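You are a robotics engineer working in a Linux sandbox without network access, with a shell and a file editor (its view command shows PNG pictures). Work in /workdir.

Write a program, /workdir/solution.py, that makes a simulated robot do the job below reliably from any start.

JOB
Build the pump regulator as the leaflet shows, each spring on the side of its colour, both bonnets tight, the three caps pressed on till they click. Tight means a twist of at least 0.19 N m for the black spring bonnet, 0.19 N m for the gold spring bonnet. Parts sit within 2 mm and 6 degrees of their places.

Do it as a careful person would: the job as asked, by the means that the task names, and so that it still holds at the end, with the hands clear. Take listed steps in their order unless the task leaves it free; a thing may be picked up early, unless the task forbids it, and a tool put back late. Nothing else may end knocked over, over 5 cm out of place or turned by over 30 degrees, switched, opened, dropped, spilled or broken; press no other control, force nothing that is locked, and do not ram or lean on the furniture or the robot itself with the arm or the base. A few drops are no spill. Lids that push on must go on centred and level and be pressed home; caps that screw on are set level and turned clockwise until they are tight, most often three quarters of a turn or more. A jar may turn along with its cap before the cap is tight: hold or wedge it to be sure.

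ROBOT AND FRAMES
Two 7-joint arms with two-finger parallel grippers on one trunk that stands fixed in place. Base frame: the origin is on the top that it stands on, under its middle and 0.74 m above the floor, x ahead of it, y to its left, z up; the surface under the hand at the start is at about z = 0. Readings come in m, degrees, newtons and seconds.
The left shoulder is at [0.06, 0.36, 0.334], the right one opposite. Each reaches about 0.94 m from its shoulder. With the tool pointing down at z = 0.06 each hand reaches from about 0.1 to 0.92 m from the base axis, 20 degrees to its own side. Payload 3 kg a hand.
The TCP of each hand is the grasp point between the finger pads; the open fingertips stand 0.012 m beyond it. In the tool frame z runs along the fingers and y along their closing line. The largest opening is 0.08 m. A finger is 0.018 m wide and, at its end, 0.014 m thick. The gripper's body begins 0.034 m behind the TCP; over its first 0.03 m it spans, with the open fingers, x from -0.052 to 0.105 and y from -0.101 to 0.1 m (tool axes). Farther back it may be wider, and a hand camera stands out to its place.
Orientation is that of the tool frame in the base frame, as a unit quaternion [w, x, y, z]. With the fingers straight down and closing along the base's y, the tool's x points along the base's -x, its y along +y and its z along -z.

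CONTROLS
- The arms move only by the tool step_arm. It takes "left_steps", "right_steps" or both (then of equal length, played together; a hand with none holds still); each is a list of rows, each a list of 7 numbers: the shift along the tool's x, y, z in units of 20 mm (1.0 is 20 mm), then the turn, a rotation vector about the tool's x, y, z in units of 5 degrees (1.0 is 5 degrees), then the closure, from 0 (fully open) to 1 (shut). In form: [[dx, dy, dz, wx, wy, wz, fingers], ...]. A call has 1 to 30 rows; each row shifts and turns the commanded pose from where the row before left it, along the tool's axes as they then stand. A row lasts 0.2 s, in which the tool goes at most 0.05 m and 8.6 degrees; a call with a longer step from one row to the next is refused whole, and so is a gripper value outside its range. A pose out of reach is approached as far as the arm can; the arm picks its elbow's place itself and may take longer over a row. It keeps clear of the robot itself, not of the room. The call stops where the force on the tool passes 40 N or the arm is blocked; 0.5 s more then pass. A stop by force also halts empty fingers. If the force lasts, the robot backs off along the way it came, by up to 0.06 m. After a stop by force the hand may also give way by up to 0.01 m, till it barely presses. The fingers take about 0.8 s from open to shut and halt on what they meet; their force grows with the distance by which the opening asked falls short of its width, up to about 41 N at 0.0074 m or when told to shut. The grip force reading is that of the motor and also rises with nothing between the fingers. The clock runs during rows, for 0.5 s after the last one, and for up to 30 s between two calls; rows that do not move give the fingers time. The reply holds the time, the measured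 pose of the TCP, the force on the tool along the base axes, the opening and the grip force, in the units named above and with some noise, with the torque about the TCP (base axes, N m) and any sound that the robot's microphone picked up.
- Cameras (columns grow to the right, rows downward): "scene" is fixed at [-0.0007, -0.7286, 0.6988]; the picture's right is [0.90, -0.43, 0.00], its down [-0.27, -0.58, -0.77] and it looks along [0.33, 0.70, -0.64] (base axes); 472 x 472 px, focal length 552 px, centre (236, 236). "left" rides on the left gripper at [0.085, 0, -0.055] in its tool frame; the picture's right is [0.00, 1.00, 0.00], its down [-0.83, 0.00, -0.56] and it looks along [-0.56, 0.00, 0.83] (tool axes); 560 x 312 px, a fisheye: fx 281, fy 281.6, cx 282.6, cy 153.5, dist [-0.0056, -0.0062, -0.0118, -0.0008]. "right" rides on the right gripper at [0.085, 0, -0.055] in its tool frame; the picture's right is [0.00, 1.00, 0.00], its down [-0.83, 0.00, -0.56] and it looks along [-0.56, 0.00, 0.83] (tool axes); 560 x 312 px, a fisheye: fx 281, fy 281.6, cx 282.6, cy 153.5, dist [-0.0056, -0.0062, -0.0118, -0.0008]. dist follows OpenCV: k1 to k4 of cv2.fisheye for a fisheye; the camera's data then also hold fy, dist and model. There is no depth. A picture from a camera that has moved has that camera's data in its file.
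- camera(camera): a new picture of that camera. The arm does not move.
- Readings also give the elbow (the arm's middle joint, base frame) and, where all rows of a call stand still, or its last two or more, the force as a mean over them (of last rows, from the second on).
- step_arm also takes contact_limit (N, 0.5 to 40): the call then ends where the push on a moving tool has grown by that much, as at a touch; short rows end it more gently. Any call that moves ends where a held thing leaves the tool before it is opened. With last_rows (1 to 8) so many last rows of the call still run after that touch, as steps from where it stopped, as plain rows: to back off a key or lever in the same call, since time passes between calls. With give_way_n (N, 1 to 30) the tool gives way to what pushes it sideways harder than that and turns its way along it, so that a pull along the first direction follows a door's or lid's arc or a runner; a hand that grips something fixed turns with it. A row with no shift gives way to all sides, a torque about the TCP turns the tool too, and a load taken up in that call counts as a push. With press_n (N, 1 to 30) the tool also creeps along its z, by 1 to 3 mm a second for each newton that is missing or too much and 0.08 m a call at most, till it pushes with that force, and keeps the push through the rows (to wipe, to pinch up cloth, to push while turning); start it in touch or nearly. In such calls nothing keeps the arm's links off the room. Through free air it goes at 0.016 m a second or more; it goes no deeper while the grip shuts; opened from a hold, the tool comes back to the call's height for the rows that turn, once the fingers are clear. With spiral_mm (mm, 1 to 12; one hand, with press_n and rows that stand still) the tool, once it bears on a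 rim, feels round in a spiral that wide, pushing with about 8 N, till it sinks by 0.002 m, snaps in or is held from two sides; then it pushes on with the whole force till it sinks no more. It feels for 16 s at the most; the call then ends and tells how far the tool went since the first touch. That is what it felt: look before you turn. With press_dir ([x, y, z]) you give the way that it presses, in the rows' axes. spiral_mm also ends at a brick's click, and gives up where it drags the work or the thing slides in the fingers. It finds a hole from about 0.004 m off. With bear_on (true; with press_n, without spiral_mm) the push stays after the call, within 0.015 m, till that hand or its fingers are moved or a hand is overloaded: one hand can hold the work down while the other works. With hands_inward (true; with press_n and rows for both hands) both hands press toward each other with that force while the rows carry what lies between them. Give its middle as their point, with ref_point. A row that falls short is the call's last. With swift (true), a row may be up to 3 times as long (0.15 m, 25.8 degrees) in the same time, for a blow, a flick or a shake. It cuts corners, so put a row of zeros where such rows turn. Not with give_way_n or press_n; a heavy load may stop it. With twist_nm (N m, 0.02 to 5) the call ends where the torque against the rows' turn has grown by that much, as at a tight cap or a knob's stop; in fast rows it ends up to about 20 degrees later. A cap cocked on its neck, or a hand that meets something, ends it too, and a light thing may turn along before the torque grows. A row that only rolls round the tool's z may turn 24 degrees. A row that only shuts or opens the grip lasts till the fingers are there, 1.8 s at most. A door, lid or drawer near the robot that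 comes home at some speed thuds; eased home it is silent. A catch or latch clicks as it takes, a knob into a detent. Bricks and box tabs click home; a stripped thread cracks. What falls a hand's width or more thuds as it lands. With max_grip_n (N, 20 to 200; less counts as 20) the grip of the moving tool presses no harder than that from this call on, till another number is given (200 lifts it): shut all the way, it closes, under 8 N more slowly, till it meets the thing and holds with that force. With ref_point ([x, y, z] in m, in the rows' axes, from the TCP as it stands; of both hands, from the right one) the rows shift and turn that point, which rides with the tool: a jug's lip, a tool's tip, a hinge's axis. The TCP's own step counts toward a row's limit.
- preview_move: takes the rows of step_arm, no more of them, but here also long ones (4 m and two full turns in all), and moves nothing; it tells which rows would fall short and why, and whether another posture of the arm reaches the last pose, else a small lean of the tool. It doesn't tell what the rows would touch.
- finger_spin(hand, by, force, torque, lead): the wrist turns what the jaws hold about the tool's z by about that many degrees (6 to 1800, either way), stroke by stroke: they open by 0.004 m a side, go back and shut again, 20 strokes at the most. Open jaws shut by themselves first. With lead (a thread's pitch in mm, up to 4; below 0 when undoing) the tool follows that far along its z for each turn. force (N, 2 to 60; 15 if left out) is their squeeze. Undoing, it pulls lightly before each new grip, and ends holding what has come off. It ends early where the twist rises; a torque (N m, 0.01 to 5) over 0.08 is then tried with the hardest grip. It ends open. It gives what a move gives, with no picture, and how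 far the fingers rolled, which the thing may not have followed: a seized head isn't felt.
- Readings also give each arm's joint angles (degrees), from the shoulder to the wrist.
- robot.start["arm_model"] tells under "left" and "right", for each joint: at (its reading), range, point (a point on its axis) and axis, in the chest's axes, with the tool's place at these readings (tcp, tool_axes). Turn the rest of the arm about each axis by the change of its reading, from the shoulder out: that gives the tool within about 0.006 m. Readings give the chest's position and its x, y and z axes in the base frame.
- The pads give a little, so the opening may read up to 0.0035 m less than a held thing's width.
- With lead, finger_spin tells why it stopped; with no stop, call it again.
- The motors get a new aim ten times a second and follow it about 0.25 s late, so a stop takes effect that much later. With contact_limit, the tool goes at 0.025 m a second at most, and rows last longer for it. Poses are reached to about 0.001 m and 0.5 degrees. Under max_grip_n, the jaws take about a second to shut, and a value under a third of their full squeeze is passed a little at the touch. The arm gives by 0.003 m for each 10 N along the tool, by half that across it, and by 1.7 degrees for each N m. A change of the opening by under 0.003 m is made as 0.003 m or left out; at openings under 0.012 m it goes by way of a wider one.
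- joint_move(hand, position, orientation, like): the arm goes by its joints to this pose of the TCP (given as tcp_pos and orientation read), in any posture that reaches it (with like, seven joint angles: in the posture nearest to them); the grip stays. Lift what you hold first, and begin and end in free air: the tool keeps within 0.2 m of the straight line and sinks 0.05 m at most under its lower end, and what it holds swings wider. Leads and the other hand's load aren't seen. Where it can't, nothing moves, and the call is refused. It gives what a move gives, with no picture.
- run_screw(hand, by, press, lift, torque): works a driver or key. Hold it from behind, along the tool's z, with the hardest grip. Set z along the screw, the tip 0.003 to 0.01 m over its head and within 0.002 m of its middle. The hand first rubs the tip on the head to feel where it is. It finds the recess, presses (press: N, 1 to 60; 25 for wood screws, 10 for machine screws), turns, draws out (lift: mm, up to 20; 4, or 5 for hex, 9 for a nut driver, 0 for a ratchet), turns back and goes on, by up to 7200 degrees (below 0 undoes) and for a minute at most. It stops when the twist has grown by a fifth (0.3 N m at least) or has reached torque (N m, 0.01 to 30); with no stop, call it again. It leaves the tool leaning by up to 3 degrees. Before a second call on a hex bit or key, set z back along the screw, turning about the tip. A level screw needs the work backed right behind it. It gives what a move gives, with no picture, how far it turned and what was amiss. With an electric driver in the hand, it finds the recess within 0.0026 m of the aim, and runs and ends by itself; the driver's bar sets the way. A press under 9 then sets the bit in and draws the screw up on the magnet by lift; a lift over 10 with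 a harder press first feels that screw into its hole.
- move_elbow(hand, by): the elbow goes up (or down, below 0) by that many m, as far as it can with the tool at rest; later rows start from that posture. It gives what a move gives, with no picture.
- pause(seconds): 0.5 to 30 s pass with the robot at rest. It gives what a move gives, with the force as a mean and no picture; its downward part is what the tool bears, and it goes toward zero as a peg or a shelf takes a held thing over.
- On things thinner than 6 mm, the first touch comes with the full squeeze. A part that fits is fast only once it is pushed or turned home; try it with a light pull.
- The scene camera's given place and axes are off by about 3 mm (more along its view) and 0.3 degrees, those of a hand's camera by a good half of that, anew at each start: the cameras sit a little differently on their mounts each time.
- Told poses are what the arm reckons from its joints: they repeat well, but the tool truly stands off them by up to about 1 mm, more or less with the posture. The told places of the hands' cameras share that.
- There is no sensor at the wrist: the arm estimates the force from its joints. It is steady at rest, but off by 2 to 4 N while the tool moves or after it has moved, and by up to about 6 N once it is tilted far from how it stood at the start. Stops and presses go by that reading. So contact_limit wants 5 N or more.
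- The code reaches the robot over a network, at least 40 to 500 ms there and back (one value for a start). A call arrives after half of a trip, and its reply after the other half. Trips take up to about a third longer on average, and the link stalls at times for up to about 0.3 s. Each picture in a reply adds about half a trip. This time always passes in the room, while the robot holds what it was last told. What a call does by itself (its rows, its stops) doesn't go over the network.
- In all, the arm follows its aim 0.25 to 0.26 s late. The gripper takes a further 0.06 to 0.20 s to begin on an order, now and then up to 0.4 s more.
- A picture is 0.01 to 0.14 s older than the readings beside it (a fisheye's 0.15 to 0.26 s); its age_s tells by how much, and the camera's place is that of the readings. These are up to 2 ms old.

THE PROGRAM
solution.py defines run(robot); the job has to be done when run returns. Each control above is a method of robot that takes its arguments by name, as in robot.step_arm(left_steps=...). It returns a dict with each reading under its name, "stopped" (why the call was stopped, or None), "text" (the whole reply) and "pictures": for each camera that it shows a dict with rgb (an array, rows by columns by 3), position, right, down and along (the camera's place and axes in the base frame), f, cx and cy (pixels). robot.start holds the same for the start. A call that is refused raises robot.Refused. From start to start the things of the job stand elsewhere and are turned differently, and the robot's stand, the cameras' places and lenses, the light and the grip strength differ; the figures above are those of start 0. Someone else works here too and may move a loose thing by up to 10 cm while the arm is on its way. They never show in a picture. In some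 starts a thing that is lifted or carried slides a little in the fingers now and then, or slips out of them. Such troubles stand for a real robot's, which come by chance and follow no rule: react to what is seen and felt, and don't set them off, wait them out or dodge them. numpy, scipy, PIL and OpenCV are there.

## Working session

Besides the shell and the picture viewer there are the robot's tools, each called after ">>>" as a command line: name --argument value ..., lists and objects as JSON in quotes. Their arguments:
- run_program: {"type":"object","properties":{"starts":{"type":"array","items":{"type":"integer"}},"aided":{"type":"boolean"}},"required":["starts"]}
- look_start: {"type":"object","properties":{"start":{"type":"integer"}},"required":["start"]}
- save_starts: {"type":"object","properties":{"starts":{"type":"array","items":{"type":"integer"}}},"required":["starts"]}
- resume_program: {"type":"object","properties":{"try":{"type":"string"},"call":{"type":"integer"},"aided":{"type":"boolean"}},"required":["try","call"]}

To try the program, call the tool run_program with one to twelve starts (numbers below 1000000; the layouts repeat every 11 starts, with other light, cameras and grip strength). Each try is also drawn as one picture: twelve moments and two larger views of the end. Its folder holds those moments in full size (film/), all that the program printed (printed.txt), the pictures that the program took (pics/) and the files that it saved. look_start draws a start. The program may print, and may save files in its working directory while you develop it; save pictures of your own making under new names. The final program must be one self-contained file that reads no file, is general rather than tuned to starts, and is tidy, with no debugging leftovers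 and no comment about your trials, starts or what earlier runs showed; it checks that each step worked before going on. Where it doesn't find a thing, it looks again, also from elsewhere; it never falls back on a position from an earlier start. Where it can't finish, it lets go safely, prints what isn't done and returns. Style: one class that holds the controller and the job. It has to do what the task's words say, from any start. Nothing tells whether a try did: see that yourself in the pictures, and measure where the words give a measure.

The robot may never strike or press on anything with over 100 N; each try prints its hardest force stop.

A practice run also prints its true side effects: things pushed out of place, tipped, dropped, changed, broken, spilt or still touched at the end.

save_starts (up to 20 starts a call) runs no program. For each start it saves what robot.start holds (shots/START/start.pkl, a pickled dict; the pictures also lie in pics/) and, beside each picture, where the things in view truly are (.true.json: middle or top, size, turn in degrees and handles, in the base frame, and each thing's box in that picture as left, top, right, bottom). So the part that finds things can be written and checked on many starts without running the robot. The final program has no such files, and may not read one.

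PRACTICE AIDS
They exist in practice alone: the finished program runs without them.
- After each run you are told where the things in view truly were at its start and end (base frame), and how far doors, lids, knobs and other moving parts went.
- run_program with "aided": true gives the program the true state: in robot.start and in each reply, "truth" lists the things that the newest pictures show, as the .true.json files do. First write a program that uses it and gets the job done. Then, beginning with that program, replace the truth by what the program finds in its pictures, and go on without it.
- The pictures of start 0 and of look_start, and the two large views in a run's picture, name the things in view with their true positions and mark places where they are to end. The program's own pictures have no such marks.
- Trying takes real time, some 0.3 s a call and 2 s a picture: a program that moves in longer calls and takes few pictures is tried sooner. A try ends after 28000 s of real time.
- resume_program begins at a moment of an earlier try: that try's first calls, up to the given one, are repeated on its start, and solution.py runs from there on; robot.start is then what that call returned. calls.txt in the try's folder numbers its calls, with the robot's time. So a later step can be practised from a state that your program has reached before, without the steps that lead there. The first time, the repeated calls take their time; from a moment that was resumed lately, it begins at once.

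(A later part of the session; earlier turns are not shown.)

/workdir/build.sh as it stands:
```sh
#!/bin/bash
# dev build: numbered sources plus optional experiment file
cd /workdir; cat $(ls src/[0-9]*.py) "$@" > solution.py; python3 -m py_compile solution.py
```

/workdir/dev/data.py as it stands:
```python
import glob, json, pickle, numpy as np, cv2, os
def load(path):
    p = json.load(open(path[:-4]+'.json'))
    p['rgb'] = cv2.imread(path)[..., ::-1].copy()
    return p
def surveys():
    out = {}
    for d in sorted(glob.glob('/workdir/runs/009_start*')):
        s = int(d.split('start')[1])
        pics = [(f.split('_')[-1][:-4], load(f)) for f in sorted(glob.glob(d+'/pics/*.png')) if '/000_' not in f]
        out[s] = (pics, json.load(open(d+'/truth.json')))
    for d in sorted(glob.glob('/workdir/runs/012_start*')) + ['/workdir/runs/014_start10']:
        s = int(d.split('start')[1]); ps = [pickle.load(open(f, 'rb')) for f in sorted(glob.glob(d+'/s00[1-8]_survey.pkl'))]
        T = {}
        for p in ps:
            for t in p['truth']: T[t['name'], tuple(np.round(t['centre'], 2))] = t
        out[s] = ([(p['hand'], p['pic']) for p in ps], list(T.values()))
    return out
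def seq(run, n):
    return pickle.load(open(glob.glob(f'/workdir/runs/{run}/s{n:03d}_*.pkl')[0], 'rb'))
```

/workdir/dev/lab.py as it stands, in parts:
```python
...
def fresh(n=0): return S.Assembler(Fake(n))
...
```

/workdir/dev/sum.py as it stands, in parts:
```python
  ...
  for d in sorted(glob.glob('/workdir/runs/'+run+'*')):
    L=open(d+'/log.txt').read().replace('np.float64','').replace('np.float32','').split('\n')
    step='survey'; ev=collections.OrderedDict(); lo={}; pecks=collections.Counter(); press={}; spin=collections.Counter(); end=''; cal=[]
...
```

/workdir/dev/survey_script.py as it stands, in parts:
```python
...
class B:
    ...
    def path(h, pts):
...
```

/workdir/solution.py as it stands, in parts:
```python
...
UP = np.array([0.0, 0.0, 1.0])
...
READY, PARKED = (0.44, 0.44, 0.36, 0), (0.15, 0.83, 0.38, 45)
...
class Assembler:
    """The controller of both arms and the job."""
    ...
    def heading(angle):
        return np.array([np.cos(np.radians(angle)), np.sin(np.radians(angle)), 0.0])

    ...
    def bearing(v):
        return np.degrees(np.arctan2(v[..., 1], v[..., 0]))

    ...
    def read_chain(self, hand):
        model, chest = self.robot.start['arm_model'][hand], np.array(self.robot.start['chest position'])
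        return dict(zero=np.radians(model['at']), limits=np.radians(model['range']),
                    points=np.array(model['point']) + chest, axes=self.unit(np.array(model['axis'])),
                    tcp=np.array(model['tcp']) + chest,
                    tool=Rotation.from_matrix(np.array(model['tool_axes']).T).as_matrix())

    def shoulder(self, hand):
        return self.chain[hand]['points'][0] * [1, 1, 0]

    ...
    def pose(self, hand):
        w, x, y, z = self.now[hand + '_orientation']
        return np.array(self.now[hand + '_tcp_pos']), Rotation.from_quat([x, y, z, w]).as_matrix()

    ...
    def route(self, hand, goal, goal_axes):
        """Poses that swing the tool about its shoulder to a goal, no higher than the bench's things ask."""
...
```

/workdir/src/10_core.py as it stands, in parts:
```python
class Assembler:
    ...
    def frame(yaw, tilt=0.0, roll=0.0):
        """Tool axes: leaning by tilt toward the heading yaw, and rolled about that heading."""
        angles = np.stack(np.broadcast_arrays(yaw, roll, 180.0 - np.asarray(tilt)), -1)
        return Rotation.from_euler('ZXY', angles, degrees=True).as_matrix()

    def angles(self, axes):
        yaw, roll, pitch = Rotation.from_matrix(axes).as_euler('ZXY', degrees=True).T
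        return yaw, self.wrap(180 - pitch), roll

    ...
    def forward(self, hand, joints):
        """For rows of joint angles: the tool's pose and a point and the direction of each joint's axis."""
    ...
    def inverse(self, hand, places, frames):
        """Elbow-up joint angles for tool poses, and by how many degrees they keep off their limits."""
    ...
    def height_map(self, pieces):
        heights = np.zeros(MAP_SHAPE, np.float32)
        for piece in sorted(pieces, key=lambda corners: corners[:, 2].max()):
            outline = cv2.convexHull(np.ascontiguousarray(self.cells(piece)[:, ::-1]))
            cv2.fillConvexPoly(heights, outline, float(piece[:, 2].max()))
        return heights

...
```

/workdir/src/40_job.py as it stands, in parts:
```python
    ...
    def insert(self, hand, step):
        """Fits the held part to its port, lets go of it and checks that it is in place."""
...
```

```bash
cd /workdir && sed -e 's/np.float64//g; s/np.float32//g' runs/028_start49/log.txt | awk '/===== spring guide -1/{f=1} /===== black/{f=0} f' | grep -v -E 'blob|holes|review' | cut -c1-210 | head -120
```

```text
===== spring guide -1 570.2
  try 10.3 left [0.1277 0.0325 0.0277] [180  26   0] 0.037000000000000005 ((0.011), (0.0), 15)
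chosen after 0
travel left [0.1277 0.0325 0.0877] [180.  26.   0.] top 0.17 miss 0.0012 None [92.3, 3.0, -19.8, 158.8, 47.0, 36.2, -150.3]
  [pic 60 view_from_above t=580.0]
   confirm spring guide fit 0.93 seen 0.97 edges 0.71 [ 1.  -0.7  0. ]
         truth spring guide upright [0.1287 0.0317 0.0105] err [-0.3 -0.3 -0.5] tilt 0 age 0
   flip 0.71 0.33
   arrived 0.028 [-0.8  0.2 -1.1]
  [pic 61 pick t=585.0]
   confirm spring guide fit 0.92 seen 0.97 edges 0.64 [-0.4 -0.2  0. ]
         truth spring guide upright [0.1282 0.0315 0.0105] err [-0.8 -0.5 -0.5] tilt 0 age 0
   flip 0.64 0.24
   arrived 0.0 [-0.1  0.1 -0.1]
   shut [0.1281 0.0324 0.0275] F [-0.9 -0.7  4. ] T [0.22, -0.26, 0.04] w 0.0192 38.9 None t 588.1
  try 5.2 left [ 0.175  -0.0699  0.0275] [90. 26.  0.] 0.035500000000000004 ((0.016), (0.0), 21)
chosen after 5
travel left [ 0.175  -0.0699  0.0625] [90. 26.  0.] top 0.088 miss 0.001 None [97.1, 25.5, -19.7, 128.6, 3.6, 52.8, -195.3]
   set down 0.2 [ 0.1749 -0.0702  0.0277] F [ 0.6 -3.6  2.2] T [0.34, 0.15, 0.11] w 0.0195 39.0 stopped in row 10 (left hand): the force on the tool changed by as much as was asked; the commanded pose now lies 
  try 3.4 left [ 0.1749 -0.0705  0.025 ] [190   0   0] 0.037000000000000005 ((0.016), (0.0), 26)
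chosen after 0
travel left [ 0.1749 -0.0705  0.085 ] [-170.    0.    0.] top 0.087 miss 0.0009 None [112.9, 15.3, -33.8, 146.8, 22.9, 21.8, -111.2]
   elbow [112.8, 15.3, -33.7, 146.8, 22.9, 21.8, -111.3] 606.8
  [pic 62 view_from_above t=608.9]
   confirm spring guide fit 0.98 seen 0.98 edges 0.75 [-0.3 -0.8  0. ]
         truth spring guide upright [ 0.1746 -0.0712  0.0105] err [-0.4 -1.2 -0.5] tilt 0 age 0
   flip 0.75 0.72
   arrived 0.028 [-0.7 -0.4 -0.5]
  [pic 63 pick t=614.9]
   confirm spring guide fit 0.96 seen 0.98 edges 0.67 [-0.3 -0.   0. ]
         truth spring guide upright [ 0.1743 -0.0713  0.0105] err [-0.7 -1.3 -0.5] tilt 0 age 0
   flip 0.67 0.47
   arrived 0.0 [0.4 0.3 0.2]
   shut [ 0.1747 -0.071   0.0252] F [ 1.3 -1.6  1.1] T [0.36, 0.19, 0.09] w 0.0198 38.4 None t 618.2
LOST spring guide [ 0.1743 -0.072   0.0847] stopped in row 6 (left hand): the held thing left the tool; the commanded pose is now the measured one
UPSET the part has slipped out
look round [ 0.1743 -0.072   0.0847]
  try 3.6 left [ 0.1443 -0.072   0.14  ] [0 0 0] 0.08 ((0.016), (0.006), 25)
chosen after 0
travel left [ 0.1443 -0.072   0.14  ] [-0.  0.  0.] top 0.14 miss 0.0002 None [139.4, 5.5, -59.0, 148.7, 9.6, 29.0, 72.0]
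  [pic 64 look_round t=627.2]
travel left [0.44 0.44 0.36] [-0.  0.  0.] top 0.36 miss 0.0032 None [61.5, -62.9, -55.8, 140.0, -47.4, 88.4, 29.6]
swing left [-11.4, -29.5, -0.5, 143.8, -0.1, 65.8, -12.0] None 636.6
  try 3.4 left [ 0.1893 -0.098   0.14  ] [120   0   0] 0.08 ((0.016), (0.0), 32)
chosen after 0
travel left [ 0.1893 -0.098   0.14  ] [120.   0.   0.] top 0.36 miss 0.0021 None [49.1, 8.5, 24.4, 142.1, -7.5, 30.5, -160.1]
  [pic 65 look_round t=645.6]
  try 3.5 left [ 0.1893 -0.046   0.14  ] [240   0   0] 0.08 ((0.016), (0.0), 22)
chosen after 0
travel left [ 0.1893 -0.046   0.14  ] [-120.    0.    0.] top 0.14 miss 0.0004 None [52.7, 0.9, 19.5, 151.5, -0.5, 27.8, -47.7]
  [pic 66 look_round t=651.4]
   flip 0.53 0.43
         truth red tamper cap upright [0.3766 0.3578 0.009 ] err [-0.4 -0.2  0. ] tilt 0 age 0
         truth green tamper cap upright [ 0.3184 -0.0915  0.009 ] err [-0.6  1.5  0. ] tilt 0 age 0
         truth gold spring bonnet lying [0.3629 0.2093 0.0194] err [-0.1 -0.7  0.4] tilt 89 age 0
         truth black spring bonnet lying [ 0.4466 -0.3801  0.0174] err [0.6 1.9 0.4] tilt 89 age 0
         truth spring guide inverted [0.2461 0.0489 0.0105] err [ 1.1 -0.1 -0.5] tilt 180 age 0
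  try 6.8 left [0.2395 0.0513 0.0162] [160 -48   0] 0.037000000000000005 ((0.011), (0.0), 12)
chosen after 0
travel left [0.2395 0.0513 0.0762] [160. -48.   0.] top 0.14 miss 0.001 None [52.0, 6.8, 17.2, 162.4, -121.1, 43.1, -13.9]
  [pic 67 view_from_above t=657.4]
   confirm spring guide fit 0.98 seen 1.0 edges 0.83 [-2.1 -0.2  0. ]
         truth spring guide inverted [0.2439 0.0487 0.0105] err [-1.1 -0.3 -0.5] tilt 180 age 0
   flip 0.83 0.83
   arrived 0.028 [-0.1  0.4  0.1]
  [pic 68 pick t=660.7]
   confirm spring guide fit 0.99 seen 1.0 edges 0.83 [ 0.1 -0.   0. ]
         truth spring guide inverted [0.2441 0.0487 0.0105] err [-0.9 -0.3 -0.5] tilt 180 age 0
   flip 0.83 0.8
   arrived 0.0 [ 0.2  0.3 -0.2]
   shut [0.2377 0.0511 0.0159] F [ 2.  -0.1  2.5] T [0.38, 0.28, -0.2] w 0.0192 38.8 None t 664.0
  try 6.0 left [ 0.2841 -0.1773  0.0188] [150.  36.   0.] 0.035199999999999995 ((0.016), (0.0), 48)
chosen after 2
travel left [ 0.2841 -0.1773  0.0538] [150.  36.   0.] top 0.12 miss 0.0003 None [38.0, 51.1, 28.9, 90.6, -3.2, 73.7, -144.8]
   elbow [43.3, 49.1, 22.3, 90.7, 2.2, 73.7, -148.2] 671.4
   set down 1.5 [ 0.2845 -0.1779  0.0203] F [ 0.8 -3.4  4. ] T [0.2, -0.09, 0.04] w 0.0192 39.1 stopped in row 8 (left hand): the force on the tool changed by as much as was asked; the commanded pose now lies o
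  try 4.6 left [ 0.2751 -0.1725  0.017 ] [-30.  33.   0.] 0.045 ((0.016), (0.003), 18)
chosen after 0
travel left [ 0.2751 -0.1725  0.077 ] [-30.  33.   0.] top 0.107 miss 0.001 None [105.7, 45.5, -31.2, 101.9, 163.8, -18.1, -109.1]
   elbow [93.5, 40.8, -10.4, 109.5, 117.3, -22.6, -65.9] 687.3
  [pic 69 view_from_above t=688.4]
   confirm spring guide fit 0.6 seen 0.96 edges 0.67 [10.4  0.7  0. ]
         truth spring guide lying [ 0.2908 -0.1749  0.0094] err [ 1.8 -0.9  0.4] tilt 69 age 0
UPSET the part is not as it seemed
look round [ 0.2805 -0.1756  0.0094]
  try 3.4 left [ 0.2505 -0.1756  0.14  ] [0 0 0] 0.08 ((0.016), (0.0), 49)
  try 3.4 left [ 0.2005 -0.1756  0.14  ] [0 0 0] 0.08 ((0.016), (0.0), 44)
  try 4.7 left [ 0.2523 -0.1653  0.14  ] [-20   0   0] 0.08 ((0.016), (0.0), 49)
  try 4.7 left [ 0.2053 -0.1482  0.14  ] [-20   0   0] 0.08 ((0.016), (0.0), 42)
  try 4.7 left [ 0.2523 -0.1858  0.14  ] [20  0  0] 0.08 ((0.016), (0.0), 28)
  try 4.8 left [ 0.2053 -0.203   0.14  ] [20  0  0] 0.08 ((0.016), (0.0), 23)
  try 4.9 left [ 0.2505 -0.1756  0.14  ] [  0 -15   0] 0.08 ((0.016), (0.0), 56)
  try 4.9 left [ 0.2005 -0.1756  0.14  ] [  0 -15   0] 0.08 ((0.016), (0.0), 51)
  try 5.2 left [ 0.2505 -0.1756  0.17  ] [0 0 0] 0.08 ((0.016), (0.0), 49)
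  try 5.2 left [ 0.2005 -0.1756  0.17  ] [0 0 0] 0.08 ((0.016), (0.0), 44)
  try 6.0 left [ 0.2575 -0.1563  0.14  ] [-40   0   0] 0.08 ((0.016), (0.0), 47)
  try 6.0 left [ 0.2192 -0.1242  0.14  ] [-40   0   0] 0.08 ((0.016), (0.0), 38)
  try 6.2 left [ 0.2523 -0.1858  0.14  ] [ 20 -15   0] 0.08 ((0.016), (0.0), 45)
  try 6.2 left [ 0.2053 -0.203   0.14  ] [ 20 -15   0] 0.08 ((0.016), (0.0), 40)
  try 6.2 left [ 0.2523 -0.1653  0.14  ] [-20 -15   0] 0.08 ((0.016), (0.0), 57)
  try 6.2 left [ 0.2053 -0.1482  0.14  ] [-20 -15   0] 0.08 ((0.016), (0.0), 50)
  try 6.5 left [ 0.2523 -0.1653  0.17  ] [-20   0   0] 0.08 ((0.016), (0.0), 49)
  try 6.5 left [ 0.2053 -0.1482  0.17  ] [-20   0   0] 0.08 ((0.016), (0.0), 43)
  try 6.5 left [ 0.2523 -0.1858  0.17  ] [20  0  0] 0.08 ((0.016), (0.0), 28)
  try 6.6 left [ 0.2053 -0.203   0.17  ] [20  0  0] 0.08 ((0.016), (0.0), 23)
  try 6.7 left [ 0.2505 -0.1756  0.17  ] [  0 -15   0] 0.08 ((0.016), (0.0), 56)
  try 6.7 left [ 0.2005 -0.1756  0.17  ] [  0 -15   0] 0.08 ((0.016), (0.0), 52)
  try 6.8 left [ 0.2575 -0.1949  0.14  ] [40  0  0] 0.08 ((0.016), (0.0), 9)
  try 7.5 left [ 0.2575 -0.1563  0.14  ] [-40 -15   0] 0.08 ((0.016), (0.0), 58)
  try 7.5 left [ 0.2192 -0.1242  0.14  ] [-40 -15   0] 0.08 ((0.016), (0.0), 49)
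  try 7.6 left [ 0.2505 -0.1756  0.21  ] [0 0 0] 0.08 ((0.016), (0.0), 49)
  try 7.6 left [ 0.2005 -0.1756  0.21  ] [0 0 0] 0.08 ((0.016), (0.0), 44)
  try 7.6 left [ 0.2575 -0.1949  0.14  ] [ 40 -15   0] 0.08 ((0.016), (0.0), 26)
  try 7.6 left [ 0.2192 -0.227   0.14  ] [40  0  0] 0.08 ((0.016), (0.0), 4)
  try 7.7 left [ 0.2192 -0.227   0.14  ] [ 40 -15   0] 0.08 ((0.016), (0.0), 21)
  try 7.8 left [ 0.2575 -0.1563  0.17  ] [-40   0   0] 0.08 ((0.016), (0.0), 48)
  try 7.8 left [ 0.2192 -0.1242  0.17  ] [-40   0   0] 0.08 ((0.016), (0.0), 39)
  try 8.0 left [ 0.2523 -0.1858  0.17  ] [ 20 -15   0] 0.08 ((0.016), (0.0), 44)
  try 8.0 left [ 0.2053 -0.203   0.17  ] [ 20 -15   0] 0.08 ((0.016), (0.0), 39)
  try 8.0 left [ 0.2523 -0.1653  0.17  ] [-20 -15   0] 0.08 ((0.016), (0.0), 58)
```

```bash
cd /workdir && sed -e 's/np.float64//g; s/np.float32//g' runs/028_start49/log.txt | awk '/===== spring guide -1/{f=1} /===== black/{f=0} f' | grep -v -E 'blob|holes|review|  try|truth' | cut -c1-260 | awk '/look round . 0.2805/{f=1} f' | head -40; grep -n -E 'joint_move' runs/028_start49/calls.txt | cut -c1-250 | sed -n 1,20p; grep -c . runs/028_start49/calls.txt
```

```text
look round [ 0.2805 -0.1756  0.0094]
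travel left [0.44 0.44 0.36] [-0.  0.  0.] top 0.36 miss 0.3894 None [30.5, 15.7, 10.3, 114.6, 161.7, -32.9, -143.6]
travel left [0.44 0.44 0.36] [-0.  0.  0.] top 0.36 miss 0.3861 None [30.0, 14.6, 10.6, 115.2, 162.0, -32.8, -144.0]
swing left [1.2, 1.2, 14.2, 131.6, 25.1, 33.2, -75.5] stopped (left hand): the force on the tool passed its limit at 67 N (the readings are from after the stop); the commanded pose is now the measured one 704.0
swing right [-11.4, -29.4, -0.4, 143.6, -0.5, 66.0, -11.4] None 706.8
chosen after 36
travel right [ 0.2505 -0.1756  0.14  ] [ -0. -15.   0.] top 0.36 miss 0.0006 None [16.9, -22.6, 28.0, 171.5, 29.9, 44.1, 17.7]
  [pic 70 look_round t=712.8]
travel right [ 0.44 -0.44  0.36] [-0.  0.  0.] top 0.36 miss 0.0024 None [-10.9, -28.9, -0.8, 143.4, -0.3, 65.6, -11.7]
swing right [-78.1, -13.7, -0.8, 126.5, -0.2, 67.3, -33.9] None 720.7
swing left [-11.3, -29.4, -0.6, 143.7, -0.2, 65.7, -11.8] None 723.2
chosen after 0
travel left [ 0.2955 -0.2016  0.14  ] [120.   0.   0.] top 0.36 miss 0.0018 None [38.3, 29.1, 30.1, 113.6, -21.1, 42.8, -159.0]
  [pic 71 look_round t=733.1]
chosen after 0
travel left [ 0.2955 -0.1496  0.14  ] [-120.    0.    0.] top 0.14 miss 0.0008 None [53.8, 19.1, 11.3, 124.7, -6.0, 36.9, -50.5]
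  [pic 72 look_round t=739.1]
chosen after 0
travel left [ 0.2837 -0.1696  0.0817] [-49.  27.   8.] top 0.14 miss 0.001 None [107.7, 33.9, -37.4, 134.9, -4.2, -3.7, 31.8]
   elbow [89.2, 29.1, -26.5, 128.2, -63.2, 3.3, 79.4] 745.5
  [pic 73 view_from_above t=746.6]
   confirm spring guide fit 0.94 seen 0.96 edges 0.73 [ 0.8 -1.8  0. ]
   arrived 0.028 [-0.8 -0.3 -0.3]
  [pic 74 pick t=751.8]
   confirm spring guide fit 0.97 seen 0.96 edges 0.65 [ 0.2 -0.3  0. ]
   arrived 0.0 [-0.   0.2 -0.1]
   shut [ 0.2846 -0.1718  0.0217] F [ 3.9 -0.3  2.3] T [0.39, 0.33, -0.08] w 0.0195 38.8 None t 755.6
chosen after 0
travel left [ 0.2704 -0.1755  0.0557] [180. -44.   0.] top 0.083 miss 0.0008 None [61.5, 34.6, 16.1, 118.7, -80.8, 51.9, -38.7]
   set down -0.9 [ 0.2707 -0.1762  0.0198] F [ 1.8 -0.1  1.5] T [0.3, 0.39, 0.1] w 0.0195 38.6 stopped in row 10 (left hand): the force on the tool changed by as much as was asked; the commanded pose now lies on the row's line, as far along as the tool got t 7
chosen after 3
travel left [ 0.2803 -0.1753  0.085 ] [120.   0.   0.] top 0.085 miss 0.0013 None [23.9, 38.2, 43.8, 117.9, -41.2, 40.7, -145.4]
   elbow [51.1, 28.8, 16.1, 120.2, -14.4, 32.9, -162.5] 777.4
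  [pic 75 view_from_above t=779.5]
   confirm spring guide fit 0.98 seen 0.98 edges 0.75 [ 0.8 -0.7  0. ]
   flip 0.75 0.72
   arrived 0.028 [ 0.2 -0.5  0.3]
  [pic 76 pick t=784.6]
   confirm spring guide fit 0.96 seen 0.98 edges 0.7 [0.  0.2 0. ]
   flip 0.7 0.47
2:2 4.1 s joint_move
4:4 10.5 s joint_move
5:5 13.2 s joint_move
39:39 55.2 s joint_move
40:40 58.0 s joint_move
90:90 123.7 s joint_move
91:91 126.5 s joint_move
109:109 175.9 s joint_move
110:110 178.7 s joint_move
167:167 271.4 s joint_move
168:168 274.1 s joint_move
197:197 338.5 s joint_move
274:274 456.9 s joint_move
275:275 459.6 s joint_move
324:324 531.5 s joint_move
325:325 534.2 s joint_move
390:390 636.6 s joint_move
460:460 704.0 s joint_move
461:461 706.8 s joint_move
467:467 720.7 s joint_move
697
```

```bash
cd /workdir && cat > /tmp/fk.py <<'EOF'
import sys; sys.path.insert(0,'/workdir/dev')
from lab import *
a=fresh(5)
print(np.degrees(a.chain['left']['limits']).round())
for q in ([105.7, 45.5, -31.2, 101.9, 163.8, -18.1, -109.1],[93.5, 40.8, -10.4, 109.5, 117.3, -22.6, -65.9],[30.5, 15.7, 10.3, 114.6, 161.7, -32.9, -143.6],[30.0, 14.6, 10.6, 115.2, 162.0, -32.8, -144.0],[1.2, 1.2, 14.2, 131.6, 25.1, 33.2, -75.5]):
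    t,R,p,ax=a.forward('left',np.radians([q])); print(t.round(3),np.round(a.angles(R[0])))
j,s=a.inverse('left',np.array([[0.2751,-0.1725,0.017],[0.2751,-0.1725,0.077]]),a.frame(np.array([-30,-30]),np.array([33,33])))
print(np.degrees(j).round(),s)
EOF
python3 /tmp/fk.py; sed -n 452,462p runs/028_start49/calls.txt; ls runs/028_start49/film | head -20; cat runs/028_start49/printed.txt
```

```text
[[-164.  164.]
 [ -99.   99.]
 [-164.  164.]
 [   6.  174.]
 [-164.  164.]
 [ -33.  179.]
 [-209.  119.]]
[[ 0.276 -0.172  0.077]] [-30.  33.  -0.]
[[ 0.276 -0.172  0.077]] [-30.  33.  -0.]
[[0.47  0.08  0.213]] [-18.  20.  -0.]
[[0.469 0.082 0.219]] [-18.  20.  -1.]
[[0.6   0.194 0.271]] [-70.  21.   6.]
[[114.  50. -45. 129. -34. -11.  91.]
 [111.  37. -46. 130. -53.  -3. 101.]] [22.0738 17.8977]
452 693.9 s preview_move
453 694.1 s preview_move
454 694.2 s preview_move
455 694.4 s preview_move
456 694.5 s preview_move
457 694.7 s preview_move
458 699.1 s step_arm
459 699.9 s step_arm
460 704.0 s joint_move
461 706.8 s joint_move
462 706.9 s preview_move
00_0s.png
01_38s.png
02_71s.png
03_120s.png
04_197s.png
05_281s.png
06_405s.png
07_563s.png
08_732s.png
09_956s.png
10_1163s.png
11_1349s.png
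```

```bash
cd /workdir && cat src/exp6.py | head -60; sed -n 1,60p dev/lab.py
```

```text
def run(robot):
    a = Assembler(robot)
    a.clear_arms(); a.survey()
    todo = [('damping jet', 1), ('red tamper cap', 2), ('spring seat', 2), ('green tamper cap', 1), ('jet cap', 2), ('spring guide', 2), ('flow spool', 1), ('red regulator spring', 1)]
    for kind, turns in todo:
        log('=====', kind, a.now['t'])
        step = next(s for s in STEPS if s.kind == kind)
        thing = next(t for t in a.things if t['kind'] == kind)
        real = PARTS[kind]
        try:
            for goal in ('lying', 'inverted')[:turns]:
                if goal == 'inverted':
                    L = real['rings'][-1][1]
                    PARTS[kind] = dict(real, rings=[(L - h, L - l, r) for l, h, r in real['rings'][::-1]])
                    thing.update(foot=thing['foot'] + thing['axis'] * a.length(kind), axis=-thing['axis'])
                for _ in range(4):
                    opts = [o for o in a.grasp_options(thing) if goal != 'lying' or abs(o[2][1]) in (33, 50)]
                    grasp = a.choose(opts, a.relief(thing))
                    try:
                        a.pick(thing, grasp); break
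                    except a.Upset as e:
                        log('UPSET', e)
                        if a.doubts:
                            a.look_round(a.doubts.pop()); thing = a.things[-1]
                if goal == 'lying':
                    ht = a.holding_tilt
                    a.holding_tilt = lambda rise: ht(0)
                    a.set_down(grasp[0])
                    del a.holding_tilt
                else:
                    a.set_down(grasp[0])
                thing = a.things[-1]
            PARTS[kind] = real
            log('RECOVER', kind, a.now['t'])
            a.doubt(thing)
            hidden = [t for t in a.things if t['kind'] == kind]
            search = a.search
            a.search = lambda step: [t for t in search(step) if not any(t is h for h in hidden)]
            for _ in range(8):
                try:
                    if a.held: a.set_down(a.active)
                    hand = a.fetch(step); break
                except a.Upset as e: log('UPSET', e)
            del a.search
            log('RECOVERED', kind, a.now['t'])
            a.set_down(hand)
        except Exception as e:
            import traceback; log(traceback.format_exc())
            PARTS[kind] = real
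            if a.held: a.set_down(a.active)
import sys, os, glob, pickle, types, time, numpy as np, cv2
sys.path.insert(0, '/workdir/dev')
from data import *
from scipy.spatial.transform import Rotation
cwd = os.getcwd(); os.chdir('/tmp')
S = types.ModuleType('S')
_src = ''.join(open(f).read() for f in sorted(glob.glob('/workdir/src/[0-9]*.py')))
open('/tmp/S_src.py', 'w').write(_src)
exec(compile(_src, '/tmp/S_src.py', 'exec'), S.__dict__)
os.chdir(cwd)
MM, UP = S.MM, S.UP
class Fake:
    def __init__(s, n=0): s.start = pickle.load(open(f'/workdir/shots/{n % 11}/start.pkl', 'rb'))
def fresh(n=0): return S.Assembler(Fake(n))
def tool_of(pic):
    C = np.array([pic['right'], pic['down'], pic['along']]).T
    a = np.radians(34.1); M = np.array([[0, 1, 0], [-np.cos(a), 0, -np.sin(a)], [-np.sin(a), 0, np.cos(a)]]).T
    R = Rotation.from_matrix(C @ M.T).as_matrix()
    return np.array(pic['position']) - R @ [0.085, 0, -0.055], R
def mkview(a, hand, pic, now=None):
    if now is None:
        at, R = tool_of(pic); q = Rotation.from_matrix(R).as_quat()
        now = dict(a.now); now[hand + '_tcp_pos'] = at; now[hand + '_orientation'] = [q[3], *q[:3]]; now[hand + '_grip_width'] = 0.08
        other = 'left' if hand == 'right' else 'right'
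        now[hand + '_joint angles'] = np.degrees(a.inverse(hand, at[None], R[None])[0][0])
        now[other + '_joint angles'] = np.degrees(a.inverse(other, np.array([[0.25, S.SIDE[other] * 0.76, 0.38]]), a.frame(np.array([0.0])))[0][0])
    a.now = now
    return a.view(hand, pic)
def sview(a, run, n):
    p = seq(run, n); v = mkview(a, p['hand'], p['pic'], p['now']); v['truth'] = p['truth']; v['tag'] = p['tag']; v['now'] = p['now']
    return v
PAL = dict(grey=(200, 200, 200), brass=(40, 120, 200), yellow=(0, 255, 255), red=(0, 0, 255), green=(0, 200, 0), blue=(255, 80, 0))
def bgr(a, v): return v['rgb'][..., ::-1].copy()
def classes(v):
    im = sum(v['shares'][c][..., None] * np.array(p, np.float32) / 255 for c, p in PAL.items())
    im[~v['clear']] = im[~v['clear']] * 0.4 + (60, 0, 60); im[v['robot']] = im[v['robot']] * 0.5 + (0, 40, 0)
    return im.clip(0, 255).astype(np.uint8)
def draw(a, v, im, pieces, col=(255, 0, 255), sc=1, off=(0, 0)):
    pts, _ = a.rim_points(v, pieces)
    for p in (a.project(v, pts) - off + 0.5) * sc - 0.5:
        if abs(p).max() < 1e4: cv2.circle(im, tuple(np.round(p * 4).astype(int).tolist()), 3, col, -1, cv2.LINE_AA, 2)
def crop(a, v, centre, half, sc, shapes=(), text=''):
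    c = np.round(a.project(v, centre)).astype(int); im = cv2.copyMakeBorder(bgr(a, v), 400, 400, 400, 400, cv2.BORDER_CONSTANT)
    c = np.clip(c, -200, [1000, 600]); o = c - half
    im = cv2.resize(im[400 + o[1]:400 + o[1] + 2 * half, 400 + o[0]:400 + o[0] + 2 * half], None, fx=sc, fy=sc, interpolation=cv2.INTER_CUBIC)
    for pieces, col in shapes: draw(a, v, im, pieces, col, sc, o)
    im = cv2.rotate(im, cv2.ROTATE_180); cv2.putText(im, text, (2, 12), 0, 0.42, (255, 255, 255), 1)
    return im
def sheet(ims, cols, path='/tmp/a.png'):
    H = max(i.shape[0] for i in ims); W = max(i.shape[1] for i in ims)
    out = np.zeros(((len(ims) + cols - 1) // cols * H, cols * W, 3), np.uint8)
    for k, im in enumerate(ims): out[k // cols * H:k // cols * H + im.shape[0], k % cols * W:k % cols * W + im.shape[1]] = im
    cv2.imwrite(path, out)

def run18(s):
    a = fresh(s); vs = []; T = {}
    for n in range(1, 29):
        try: v = sview(a, f'018_start{s}', n)
        except Exception: break
        v['n'] = (n - 1) % 14; vs.append(v)
```

```bash
cd /workdir && cat > src/exp7.py <<'EOF'

def run(robot):
    a = Assembler(robot)
    import pickle
    hand = 'left'
    a.active = hand
    a.closure[hand] = 0.0
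    print(list(robot.start.keys()))
    a.now = robot.pause(seconds=0.5)
    at, tool = a.pose(hand)
    print(at, a.now['left_joint angles'])
    outward = a.bearing(at - a.shoulder(hand))
    for lean in (0, 15, -15, 30, -30):
        axes = Rotation.from_rotvec(np.radians(lean) * a.heading(outward - 90)).as_matrix() @ tool
        r = robot.preview_move(left_steps=a.rows(hand, [(at * [1, 1, 0] + 0.38 * UP, axes)], 0.045))
        print(lean, r['text'][:300])
    poses = a.route(hand, np.array(READY[:3]), a.frame(0.0))
    rows = a.rows(hand, poses, 0.045)
    print(len(rows), robot.preview_move(left_steps=rows[:30])['text'][:600])
    r = robot.step_arm(left_steps=rows[:30])
    print([k for k in r], r['stopped'])
    print(r['text'])
    a.now = r
    at, tool = a.pose(hand)
    outward = a.bearing(at - a.shoulder(hand))
    for lean in (0, 15, -15, 30, -30):
        axes = Rotation.from_rotvec(np.radians(lean) * a.heading(outward - 90)).as_matrix() @ tool
        r = robot.preview_move(left_steps=a.rows(hand, [(at * [1, 1, 0] + 0.38 * UP, axes)], 0.045))
        print(lean, r['text'][:300])
EOF
sed -i 's/self.robot.start\[.arm_model.\]\[hand\]/self.robot.start["arm_model"][hand]/' /dev/null; ./build.sh src/exp7.py; python3 - <<'EOF'
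import pickle
s=pickle.load(open('/workdir/shots/5/start.pkl','rb'))
src=open('/workdir/solution.py').read()
src=src.replace("    a = Assembler(robot)\n    import pickle\n","    robot.start.setdefault('arm_model', %r)\n    a = Assembler(robot)\n"%(s['arm_model'],))
open('/workdir/solution.py','w').write(src)
EOF
```

```text
sed: couldn't edit /dev/null: not a regular file
```

>>> resume_program --try "028_start49" --call 457

```text
start 49: the program ran to its end; ended at 701 s after 13 calls; force stops 2, the hardest at 46 N; side effects: none; picture: runs/029_start49/film.png
truly, at the start (base frame, m): spring seat middle [0.212, 0.038, 0.008], turned 122.0 degrees; red regulator spring middle [0.208, 0.094, 0.018], turned -122.0 degrees; spring guide middle [0.246, -0.24, 0.011], turned -9.0 degrees; flow spool middle [0.434, 0.412, 0.027], turned -11.0 degrees; black spring bonnet middle [0.446, -0.382, 0.017], turned 49.0 degrees; red tamper cap middle [0.377, 0.358, 0.009], turned -30.0 degrees; gold spring bonnet middle [0.363, 0.21, 0.019], turned -112.0 degrees; green tamper cap middle [0.319, -0.093, 0.009], turned -54.0 degrees; jet cap middle [0.389, 0.004, 0.012], turned -16.0 degrees; regulator leaflet middle [0.568, 0.018, 0.133], turned -89.0 degrees
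truly, at the end (base frame, m): spring seat middle [0.321, 0.078, 0.086], turned 149.0 degrees; red regulator spring middle [0.321, 0.077, 0.105], turned -123.0 degrees; spring guide middle [0.321, 0.077, 0.122], turned -10.0 degrees; flow spool middle [0.32, -0.018, 0.062], turned 76.0 degrees; black spring bonnet middle [0.446, -0.382, 0.017], turned 49.0 degrees; red tamper cap middle [0.377, 0.358, 0.009], turned -30.0 degrees; gold spring bonnet middle [0.363, 0.21, 0.019], turned -112.0 degrees; green tamper cap middle [0.319, -0.093, 0.009], turned -54.0 degrees; jet cap middle [0.32, 0.03, 0.071], turned -7.0 degrees; regulator leaflet middle [0.568, 0.018, 0.133], turned -89.0 degrees; right spool carrier middle [0.23, 0.27, 0.009], turned -90.0 degrees; valve coil middle [0.364, -0.86, 0.022], turned -90.0 degrees; valve coil middle [0.364, -0.935, 0.022], turned -90.0 degrees
would fall short: row 15, 16, 17, 18, 19, 20, 21, 22, 23, 24, 25, 26, 27 (row 15: joint 5, 6 at its end (1 is at the shoulder); short by 0.012 m and 1.0 degrees; another posture of the arm reaches the last pose)
['stopped', 'text', 't', 'left_tcp_pos', 'left_orientation', 'left_contact_force', 'left_torque', 'left_grip_width', 'left_grasp_force', 'left_joint angles', 'left_elbow', 'left hand out of reach, approached as far as the arm can', 'right_tcp_pos', 'right_orientation', 'right_contact_force', 'right_torque', 'right_grip_width', 'right_grasp_force', 'right_joint angles', 'right_elbow', "left joints allow a turn about the tool's z of", 'chest position', 'chest axes', 'head pan, tilt', 'stops so far', 'pictures'] None
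t: 700.2
left_tcp_pos: [0.4692, 0.0806, 0.2129]
left_orientation: [0.168, 0.15, 0.974, -0.028]
left_contact_force: [-0.5, 0.2, -0.1]
left_torque: [0.23, 0.06, 0.03]
left_grip_width: 0.08
left_grasp_force: 0.1
left_joint angles: [33.5, 15.5, 6.7, 114.7, 163.4, -32.6, -145.1]
left_elbow: [0.1912, 0.262, 0.6171]
left hand out of reach, approached as far as the arm can: row 15 (row 15: joint 5, 6 at its end (1 is at the shoulder); short by 0.012 m and 1.0 degrees)
right_tcp_pos: [0.1502, -0.8301, 0.3799]
right_orientation: [0.001, 0.383, 0.924, 0.002]
right_contact_force: [0.5, 0.3, 0.4]
right_torque: [-0.13, 0.21, 0.0]
right_grip_width: 0.0338
right_grasp_force: 0.0
right_joint angles: [-78.4, -13.6, -0.8, 126.5, 0.0, 67.3, -34.2]
right_elbow: [0.06, -0.366, 0.661]
left joints allow a turn about the tool's z of: [70.0, -260.0]
chest position: [0.0001, 0.0001, 0.3339]
chest axes: [[1.0, 0.0001, 0.0], [-0.0001, 1.0, 0.0], [0.0, 0.0, 1.0]]
head pan, tilt: [0.4, 69.1]
stops so far: 2, the hardest at 46 N
0 left hand would fall short: row 1, 2, 3, 4 (row 1: joint 5, 6 at its end (1 is at the shoulder); short by 0.034 m and 1.0 degrees; another posture of the arm reaches the last pose)
15 left hand would fall short: row 2, 4 (row 2: joint 5, 6 at its end (1 is at the shoulder); short by 0.023 m and 1.0 degrees; another posture of the arm reaches the last pose)
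-15 left hand would fall short: row 1, 2, 3, 4 (row 1: joint 5, 6 at its end (1 is at the shoulder); short by 0.04 m and 4.0 degrees; another posture of the arm reaches the last pose)
30 every row is in reach
-30 left hand would fall short: row 1, 2, 3, 4 (row 1: joint 5, 6 at its end (1 is at the shoulder); short by 0.041 m and 8.0 degrees; another posture of the arm reaches the last pose)
```

```bash
cd /workdir && sed -e 's/np.float64//g; s/np.float32//g' runs/028_start48/log.txt | awk '/===== red tamper/{f=1} /===== green tamper/{f=0} f' | grep -v -E 'blob|holes|review' | cut -c1-230 | head -60; grep -B12 -A3 'peck (0, 0) sunk 58.9' runs/028_start48/log.txt | cut -c1-200;  grep -h 'of 51.0' runs/02[678]*/log.txt | cut -c1-40 | tr '\n' ' '
```

```text
===== red tamper cap 1 1073.8
travel right [ 0.44 -0.44  0.36] [-0.  0.  0.] top 0.36 miss 0.0016 None [30.9, -37.3, -37.1, 142.5, -22.9, 70.2, 7.8]
swing right [-78.9, -13.9, -0.2, 126.8, 0.0, 66.9, -34.3] None 1084.5
swing left [-11.6, -29.6, -0.1, 143.8, -0.3, 65.7, -11.6] None 1087.3
  try 16.7 left [0.3073 0.2559 0.0219] [ 90 -56   0] 0.037000000000000005 ((0.016), (0.0), 6)
chosen after 0
travel left [0.3073 0.2559 0.0819] [ 90. -56.   0.] top 0.36 miss 0.0006 None [-8.0, 5.2, 3.1, 168.2, 80.5, 56.8, 7.9]
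  [pic 76 view_from_above t=1093.3]
   confirm red tamper cap fit 0.99 seen 1.0 edges 0.94 [0.1 1.1 0. ]
         truth red tamper cap upright [0.3074 0.254  0.009 ] err [0.4 2.  0. ] tilt 0 age 0
   hollow -1.45
   arrived 0.028 [-0.4 -0.8  0.4]
  [pic 77 pick t=1097.8]
   confirm red tamper cap fit 0.99 seen 1.0 edges 0.92 [-0.1 -0.2  0. ]
         truth red tamper cap upright [0.3074 0.2538 0.009 ] err [0.4 1.8 0. ] tilt 0 age 0
   hollow -3.34
   arrived 0.0 [ 0.7 -0.1 -0.4]
   shut [0.3081 0.2567 0.0214] F [ 1.2 -2.4 -0.2] T [0.03, -0.09, 0.0] w 0.0201 38.3 None t 1101.4
  try 5.8 left [0.4185 0.3525 0.0214] [120. -56.   0.] 0.0361 ((0.016), (0.0), 16)
chosen after 0
travel left [0.4185 0.3525 0.0564] [120. -56.   0.] top 0.082 miss 0.0008 None [-14.6, 16.1, -3.1, 156.3, 97.1, 55.3, 9.2]
   set down -0.0 [0.4186 0.3525 0.0214] F [ 0.2 -1.   1.6] T [0.03, -0.07, 0.2] w 0.0201 38.1 stopped in row 9 (left hand): the force on the tool changed by as much as was asked; the commanded pose now lies on the row's line, as f
  try 3.9 left [0.4201 0.35   0.017 ] [330   0   0] 0.037000000000000005 ((0.016), (0.0), 11)
chosen after 0
travel left [0.4201 0.35   0.077 ] [-30.   0.   0.] top 0.121 miss 0.0007 None [-4.2, 5.0, 5.1, 162.7, -2.4, 12.3, -26.8]
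  [pic 78 view_from_above t=1122.5]
   confirm red tamper cap fit 0.99 seen 0.99 edges 0.91 [ 0.1 -1.3  0. ]
         truth red tamper cap upright [0.4202 0.3487 0.009 ] err [-0.8  0.7  0. ] tilt 0 age 0
   hollow -1.84
   arrived 0.028 [-0.8  0.4  0.6]
  [pic 79 pick t=1128.1]
   confirm red tamper cap fit 0.99 seen 0.99 edges 0.87 [0.2 0.1 0. ]
         truth red tamper cap upright [0.4204 0.3487 0.009 ] err [-0.6  0.7  0. ] tilt 0 age 0
   hollow -3.23
   arrived 0.0 [0.7 0.8 0.2]
   shut [0.421  0.3495 0.0173] F [0.2 1.1 0.9] T [-0.13, 0.06, -0.01] w 0.0201 38.1 stopped in row 1 (left hand): the force on the tool passed its limit at 40 N (the readings are from after the stop); the commanded pose is now the
  try 6.4 left [0.3198 0.1782 0.1713] [0. 0. 0.] 0.0318 ((0.016), (0.0), 4)
chosen after 0
travel left [0.3198 0.1782 0.1963] [-0.  0.  0.] top 0.196 miss 0.0004 None [13.6, -30.0, 25.9, 168.7, 19.4, 40.5, 21.5]
   elbow [23.2, -28.5, 14.3, 169.1, 10.4, 39.1, 27.8] 1138.6
  [pic 80 present t=1139.8]
   sits red tamper cap 0.85 [ 0. -0. -5.] w 0.0198 0.0201
         truth red tamper cap upright [0.3202 0.1782 0.1881] err [-0.8  0.2  6.1] tilt 0 age 0
   peck (0, 0) sunk 0.6 of 6.5 [0.3203 0.1784 0.1727] F [0.4 0.  0.9] T [-0.02, 0.13, 0.09] w 0.0198 38.1 stopped in row 4 (left hand): the force on the tool changed by as much as was asked; the commanded pose now lies on the row'
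   spiral sunk 9.1 [0.3198 0.1784 0.1642] F [ 0.3 -0.1  1.4] T [0.04, 0.11, 0.02] w 0.0198 38.0 stopped in row 2 (left hand): it sank and bears again, or is held from two sides; the commanded pose is now the measured one t 1148.1
    ['the left tool went since the first touch: [-0.0004, 0.0001, -0.0083]', 'stops so far: 2, the hardest at 40 N', 'stopped in row 2 (left hand): it sank and bears again, or is held from two sides; the commanded pose is now the 
   heard snap
   press 16 [0.3195 0.1781 0.1627] F [-4.5  2.3 16.2] T [0.23, 0.13, 0.08] w 0.0198 37.8 None t 1150.4
  [pic 69 pick t=687.6]
   confirm black spring bonnet fit 0.98 seen 0.91 edges 0.61 [ 0.1 -0.   0. ]
         truth black spring bonnet upright [ 0.3822 -0.0391  0.042 ] err [-0.8 -0.1  0. ] tilt 0 age 0
   arrived 0.0 [-0.  -0.3 -0.7]
   shut [ 0.3822 -0.0394  0.0634] F [1.  0.2 0.2] T [0.02, 0.02, 0.07] w 0.0347 38.3 None t 691.6
  try 4.9 left [0.3196 0.1782 0.1984] [0. 0. 0.] 0.046700000000000005 (np.float64(0.016), np.float64(0.0), 4)
chosen after 0
travel left [0.3196 0.1782 0.2234] [-0.  0.  0.] top 0.223 miss 0.0018 None [38.4, -32.4, -4.1, 167.5, -3.1, 44.9, 36.8]
  [pic 70 present t=698.9]
   sits black spring bonnet 0.46 [0.  0.2 3.7] w 0.0347 0.0347
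         truth black spring bonnet upright [0.321  0.1779 0.2031] err [-1.  -0.1  0.1] tilt 0 age 0
   shows spring guide 0.65 [np.float64(0.84)]
   peck (0, 0) sunk 58.9 of 51.0 [0.3191 0.1781 0.1365] F [ 1.2 -0.2 -3.8] T [-0.04, 0.22, 0.09] w 0.0347 37.8 stopped in row 3 (left hand): the force on the tool passed its limit at 40 N (the reading
   spin 720.0 [0.3199 0.1777 0.1335] F [ 0.9 -0.8 -1.9] T [0.16, 0.29, 0.08] w 0.0536 0.0 None t 753.7
   spin 638.0 [0.32   0.1785 0.1299] F [-0.3  0.1 -0.9] T [0.02, -0.04, -0.01] w 0.0527 0.0 None t 819.5
   spin 64.0 [0.3197 0.1781 0.1295] F [-0.2  0.2 -0.1] T [0.05, -0.01, 0.01] w 0.053 0.0 the twist at the wrist rose to the torque asked for t 844.4
   peck (0, 0) sunk 58.9 of 51.0 [ 0.32     peck (0, 0) sunk 58.8 of 51.0 [ 0.318    peck (0, 0) sunk 58.8 of 51.0 [0.3201    peck (0, 0) sunk 59.1 of 51.0 [0.3196    peck (0, 0) sunk 58.7 of 51.0 [ 0.319    peck (0, 0) sunk 58.7 of 51.0 [ 0.319    peck (0, 0) sunk 58.7 of 51.0 [0.3187    peck (0, 0) sunk 58.8 of 51.0 [0.3199    peck (0, 0) sunk 58.6 of 51.0 [0.3194    peck (0, 0) sunk 58.6 of 51.0 [0.3196    peck (0, 0) sunk 58.9 of 51.0 [0.3192    peck (0, 0) sunk 58.5 of 51.0 [0.3197    peck (0, 0) sunk 55.6 of 51.0 [ 0.320    peck (0, 0) sunk 58.4 of 51.0 [ 0.319    peck (0, 0) sunk 58.9 of 51.0 [0.3191    peck (0, 0) sunk 58.6 of 51.0 [0.3198    peck (0, 0) sunk 57.2 of 51.0 [0.3206    peck (0, 0) sunk 58.3 of 51.0 [ 0.319    peck (0, 0) sunk 58.7 of 51.0 [0.3192    peck (0, 0) sunk 58.4 of 51.0 [0.3184 
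```

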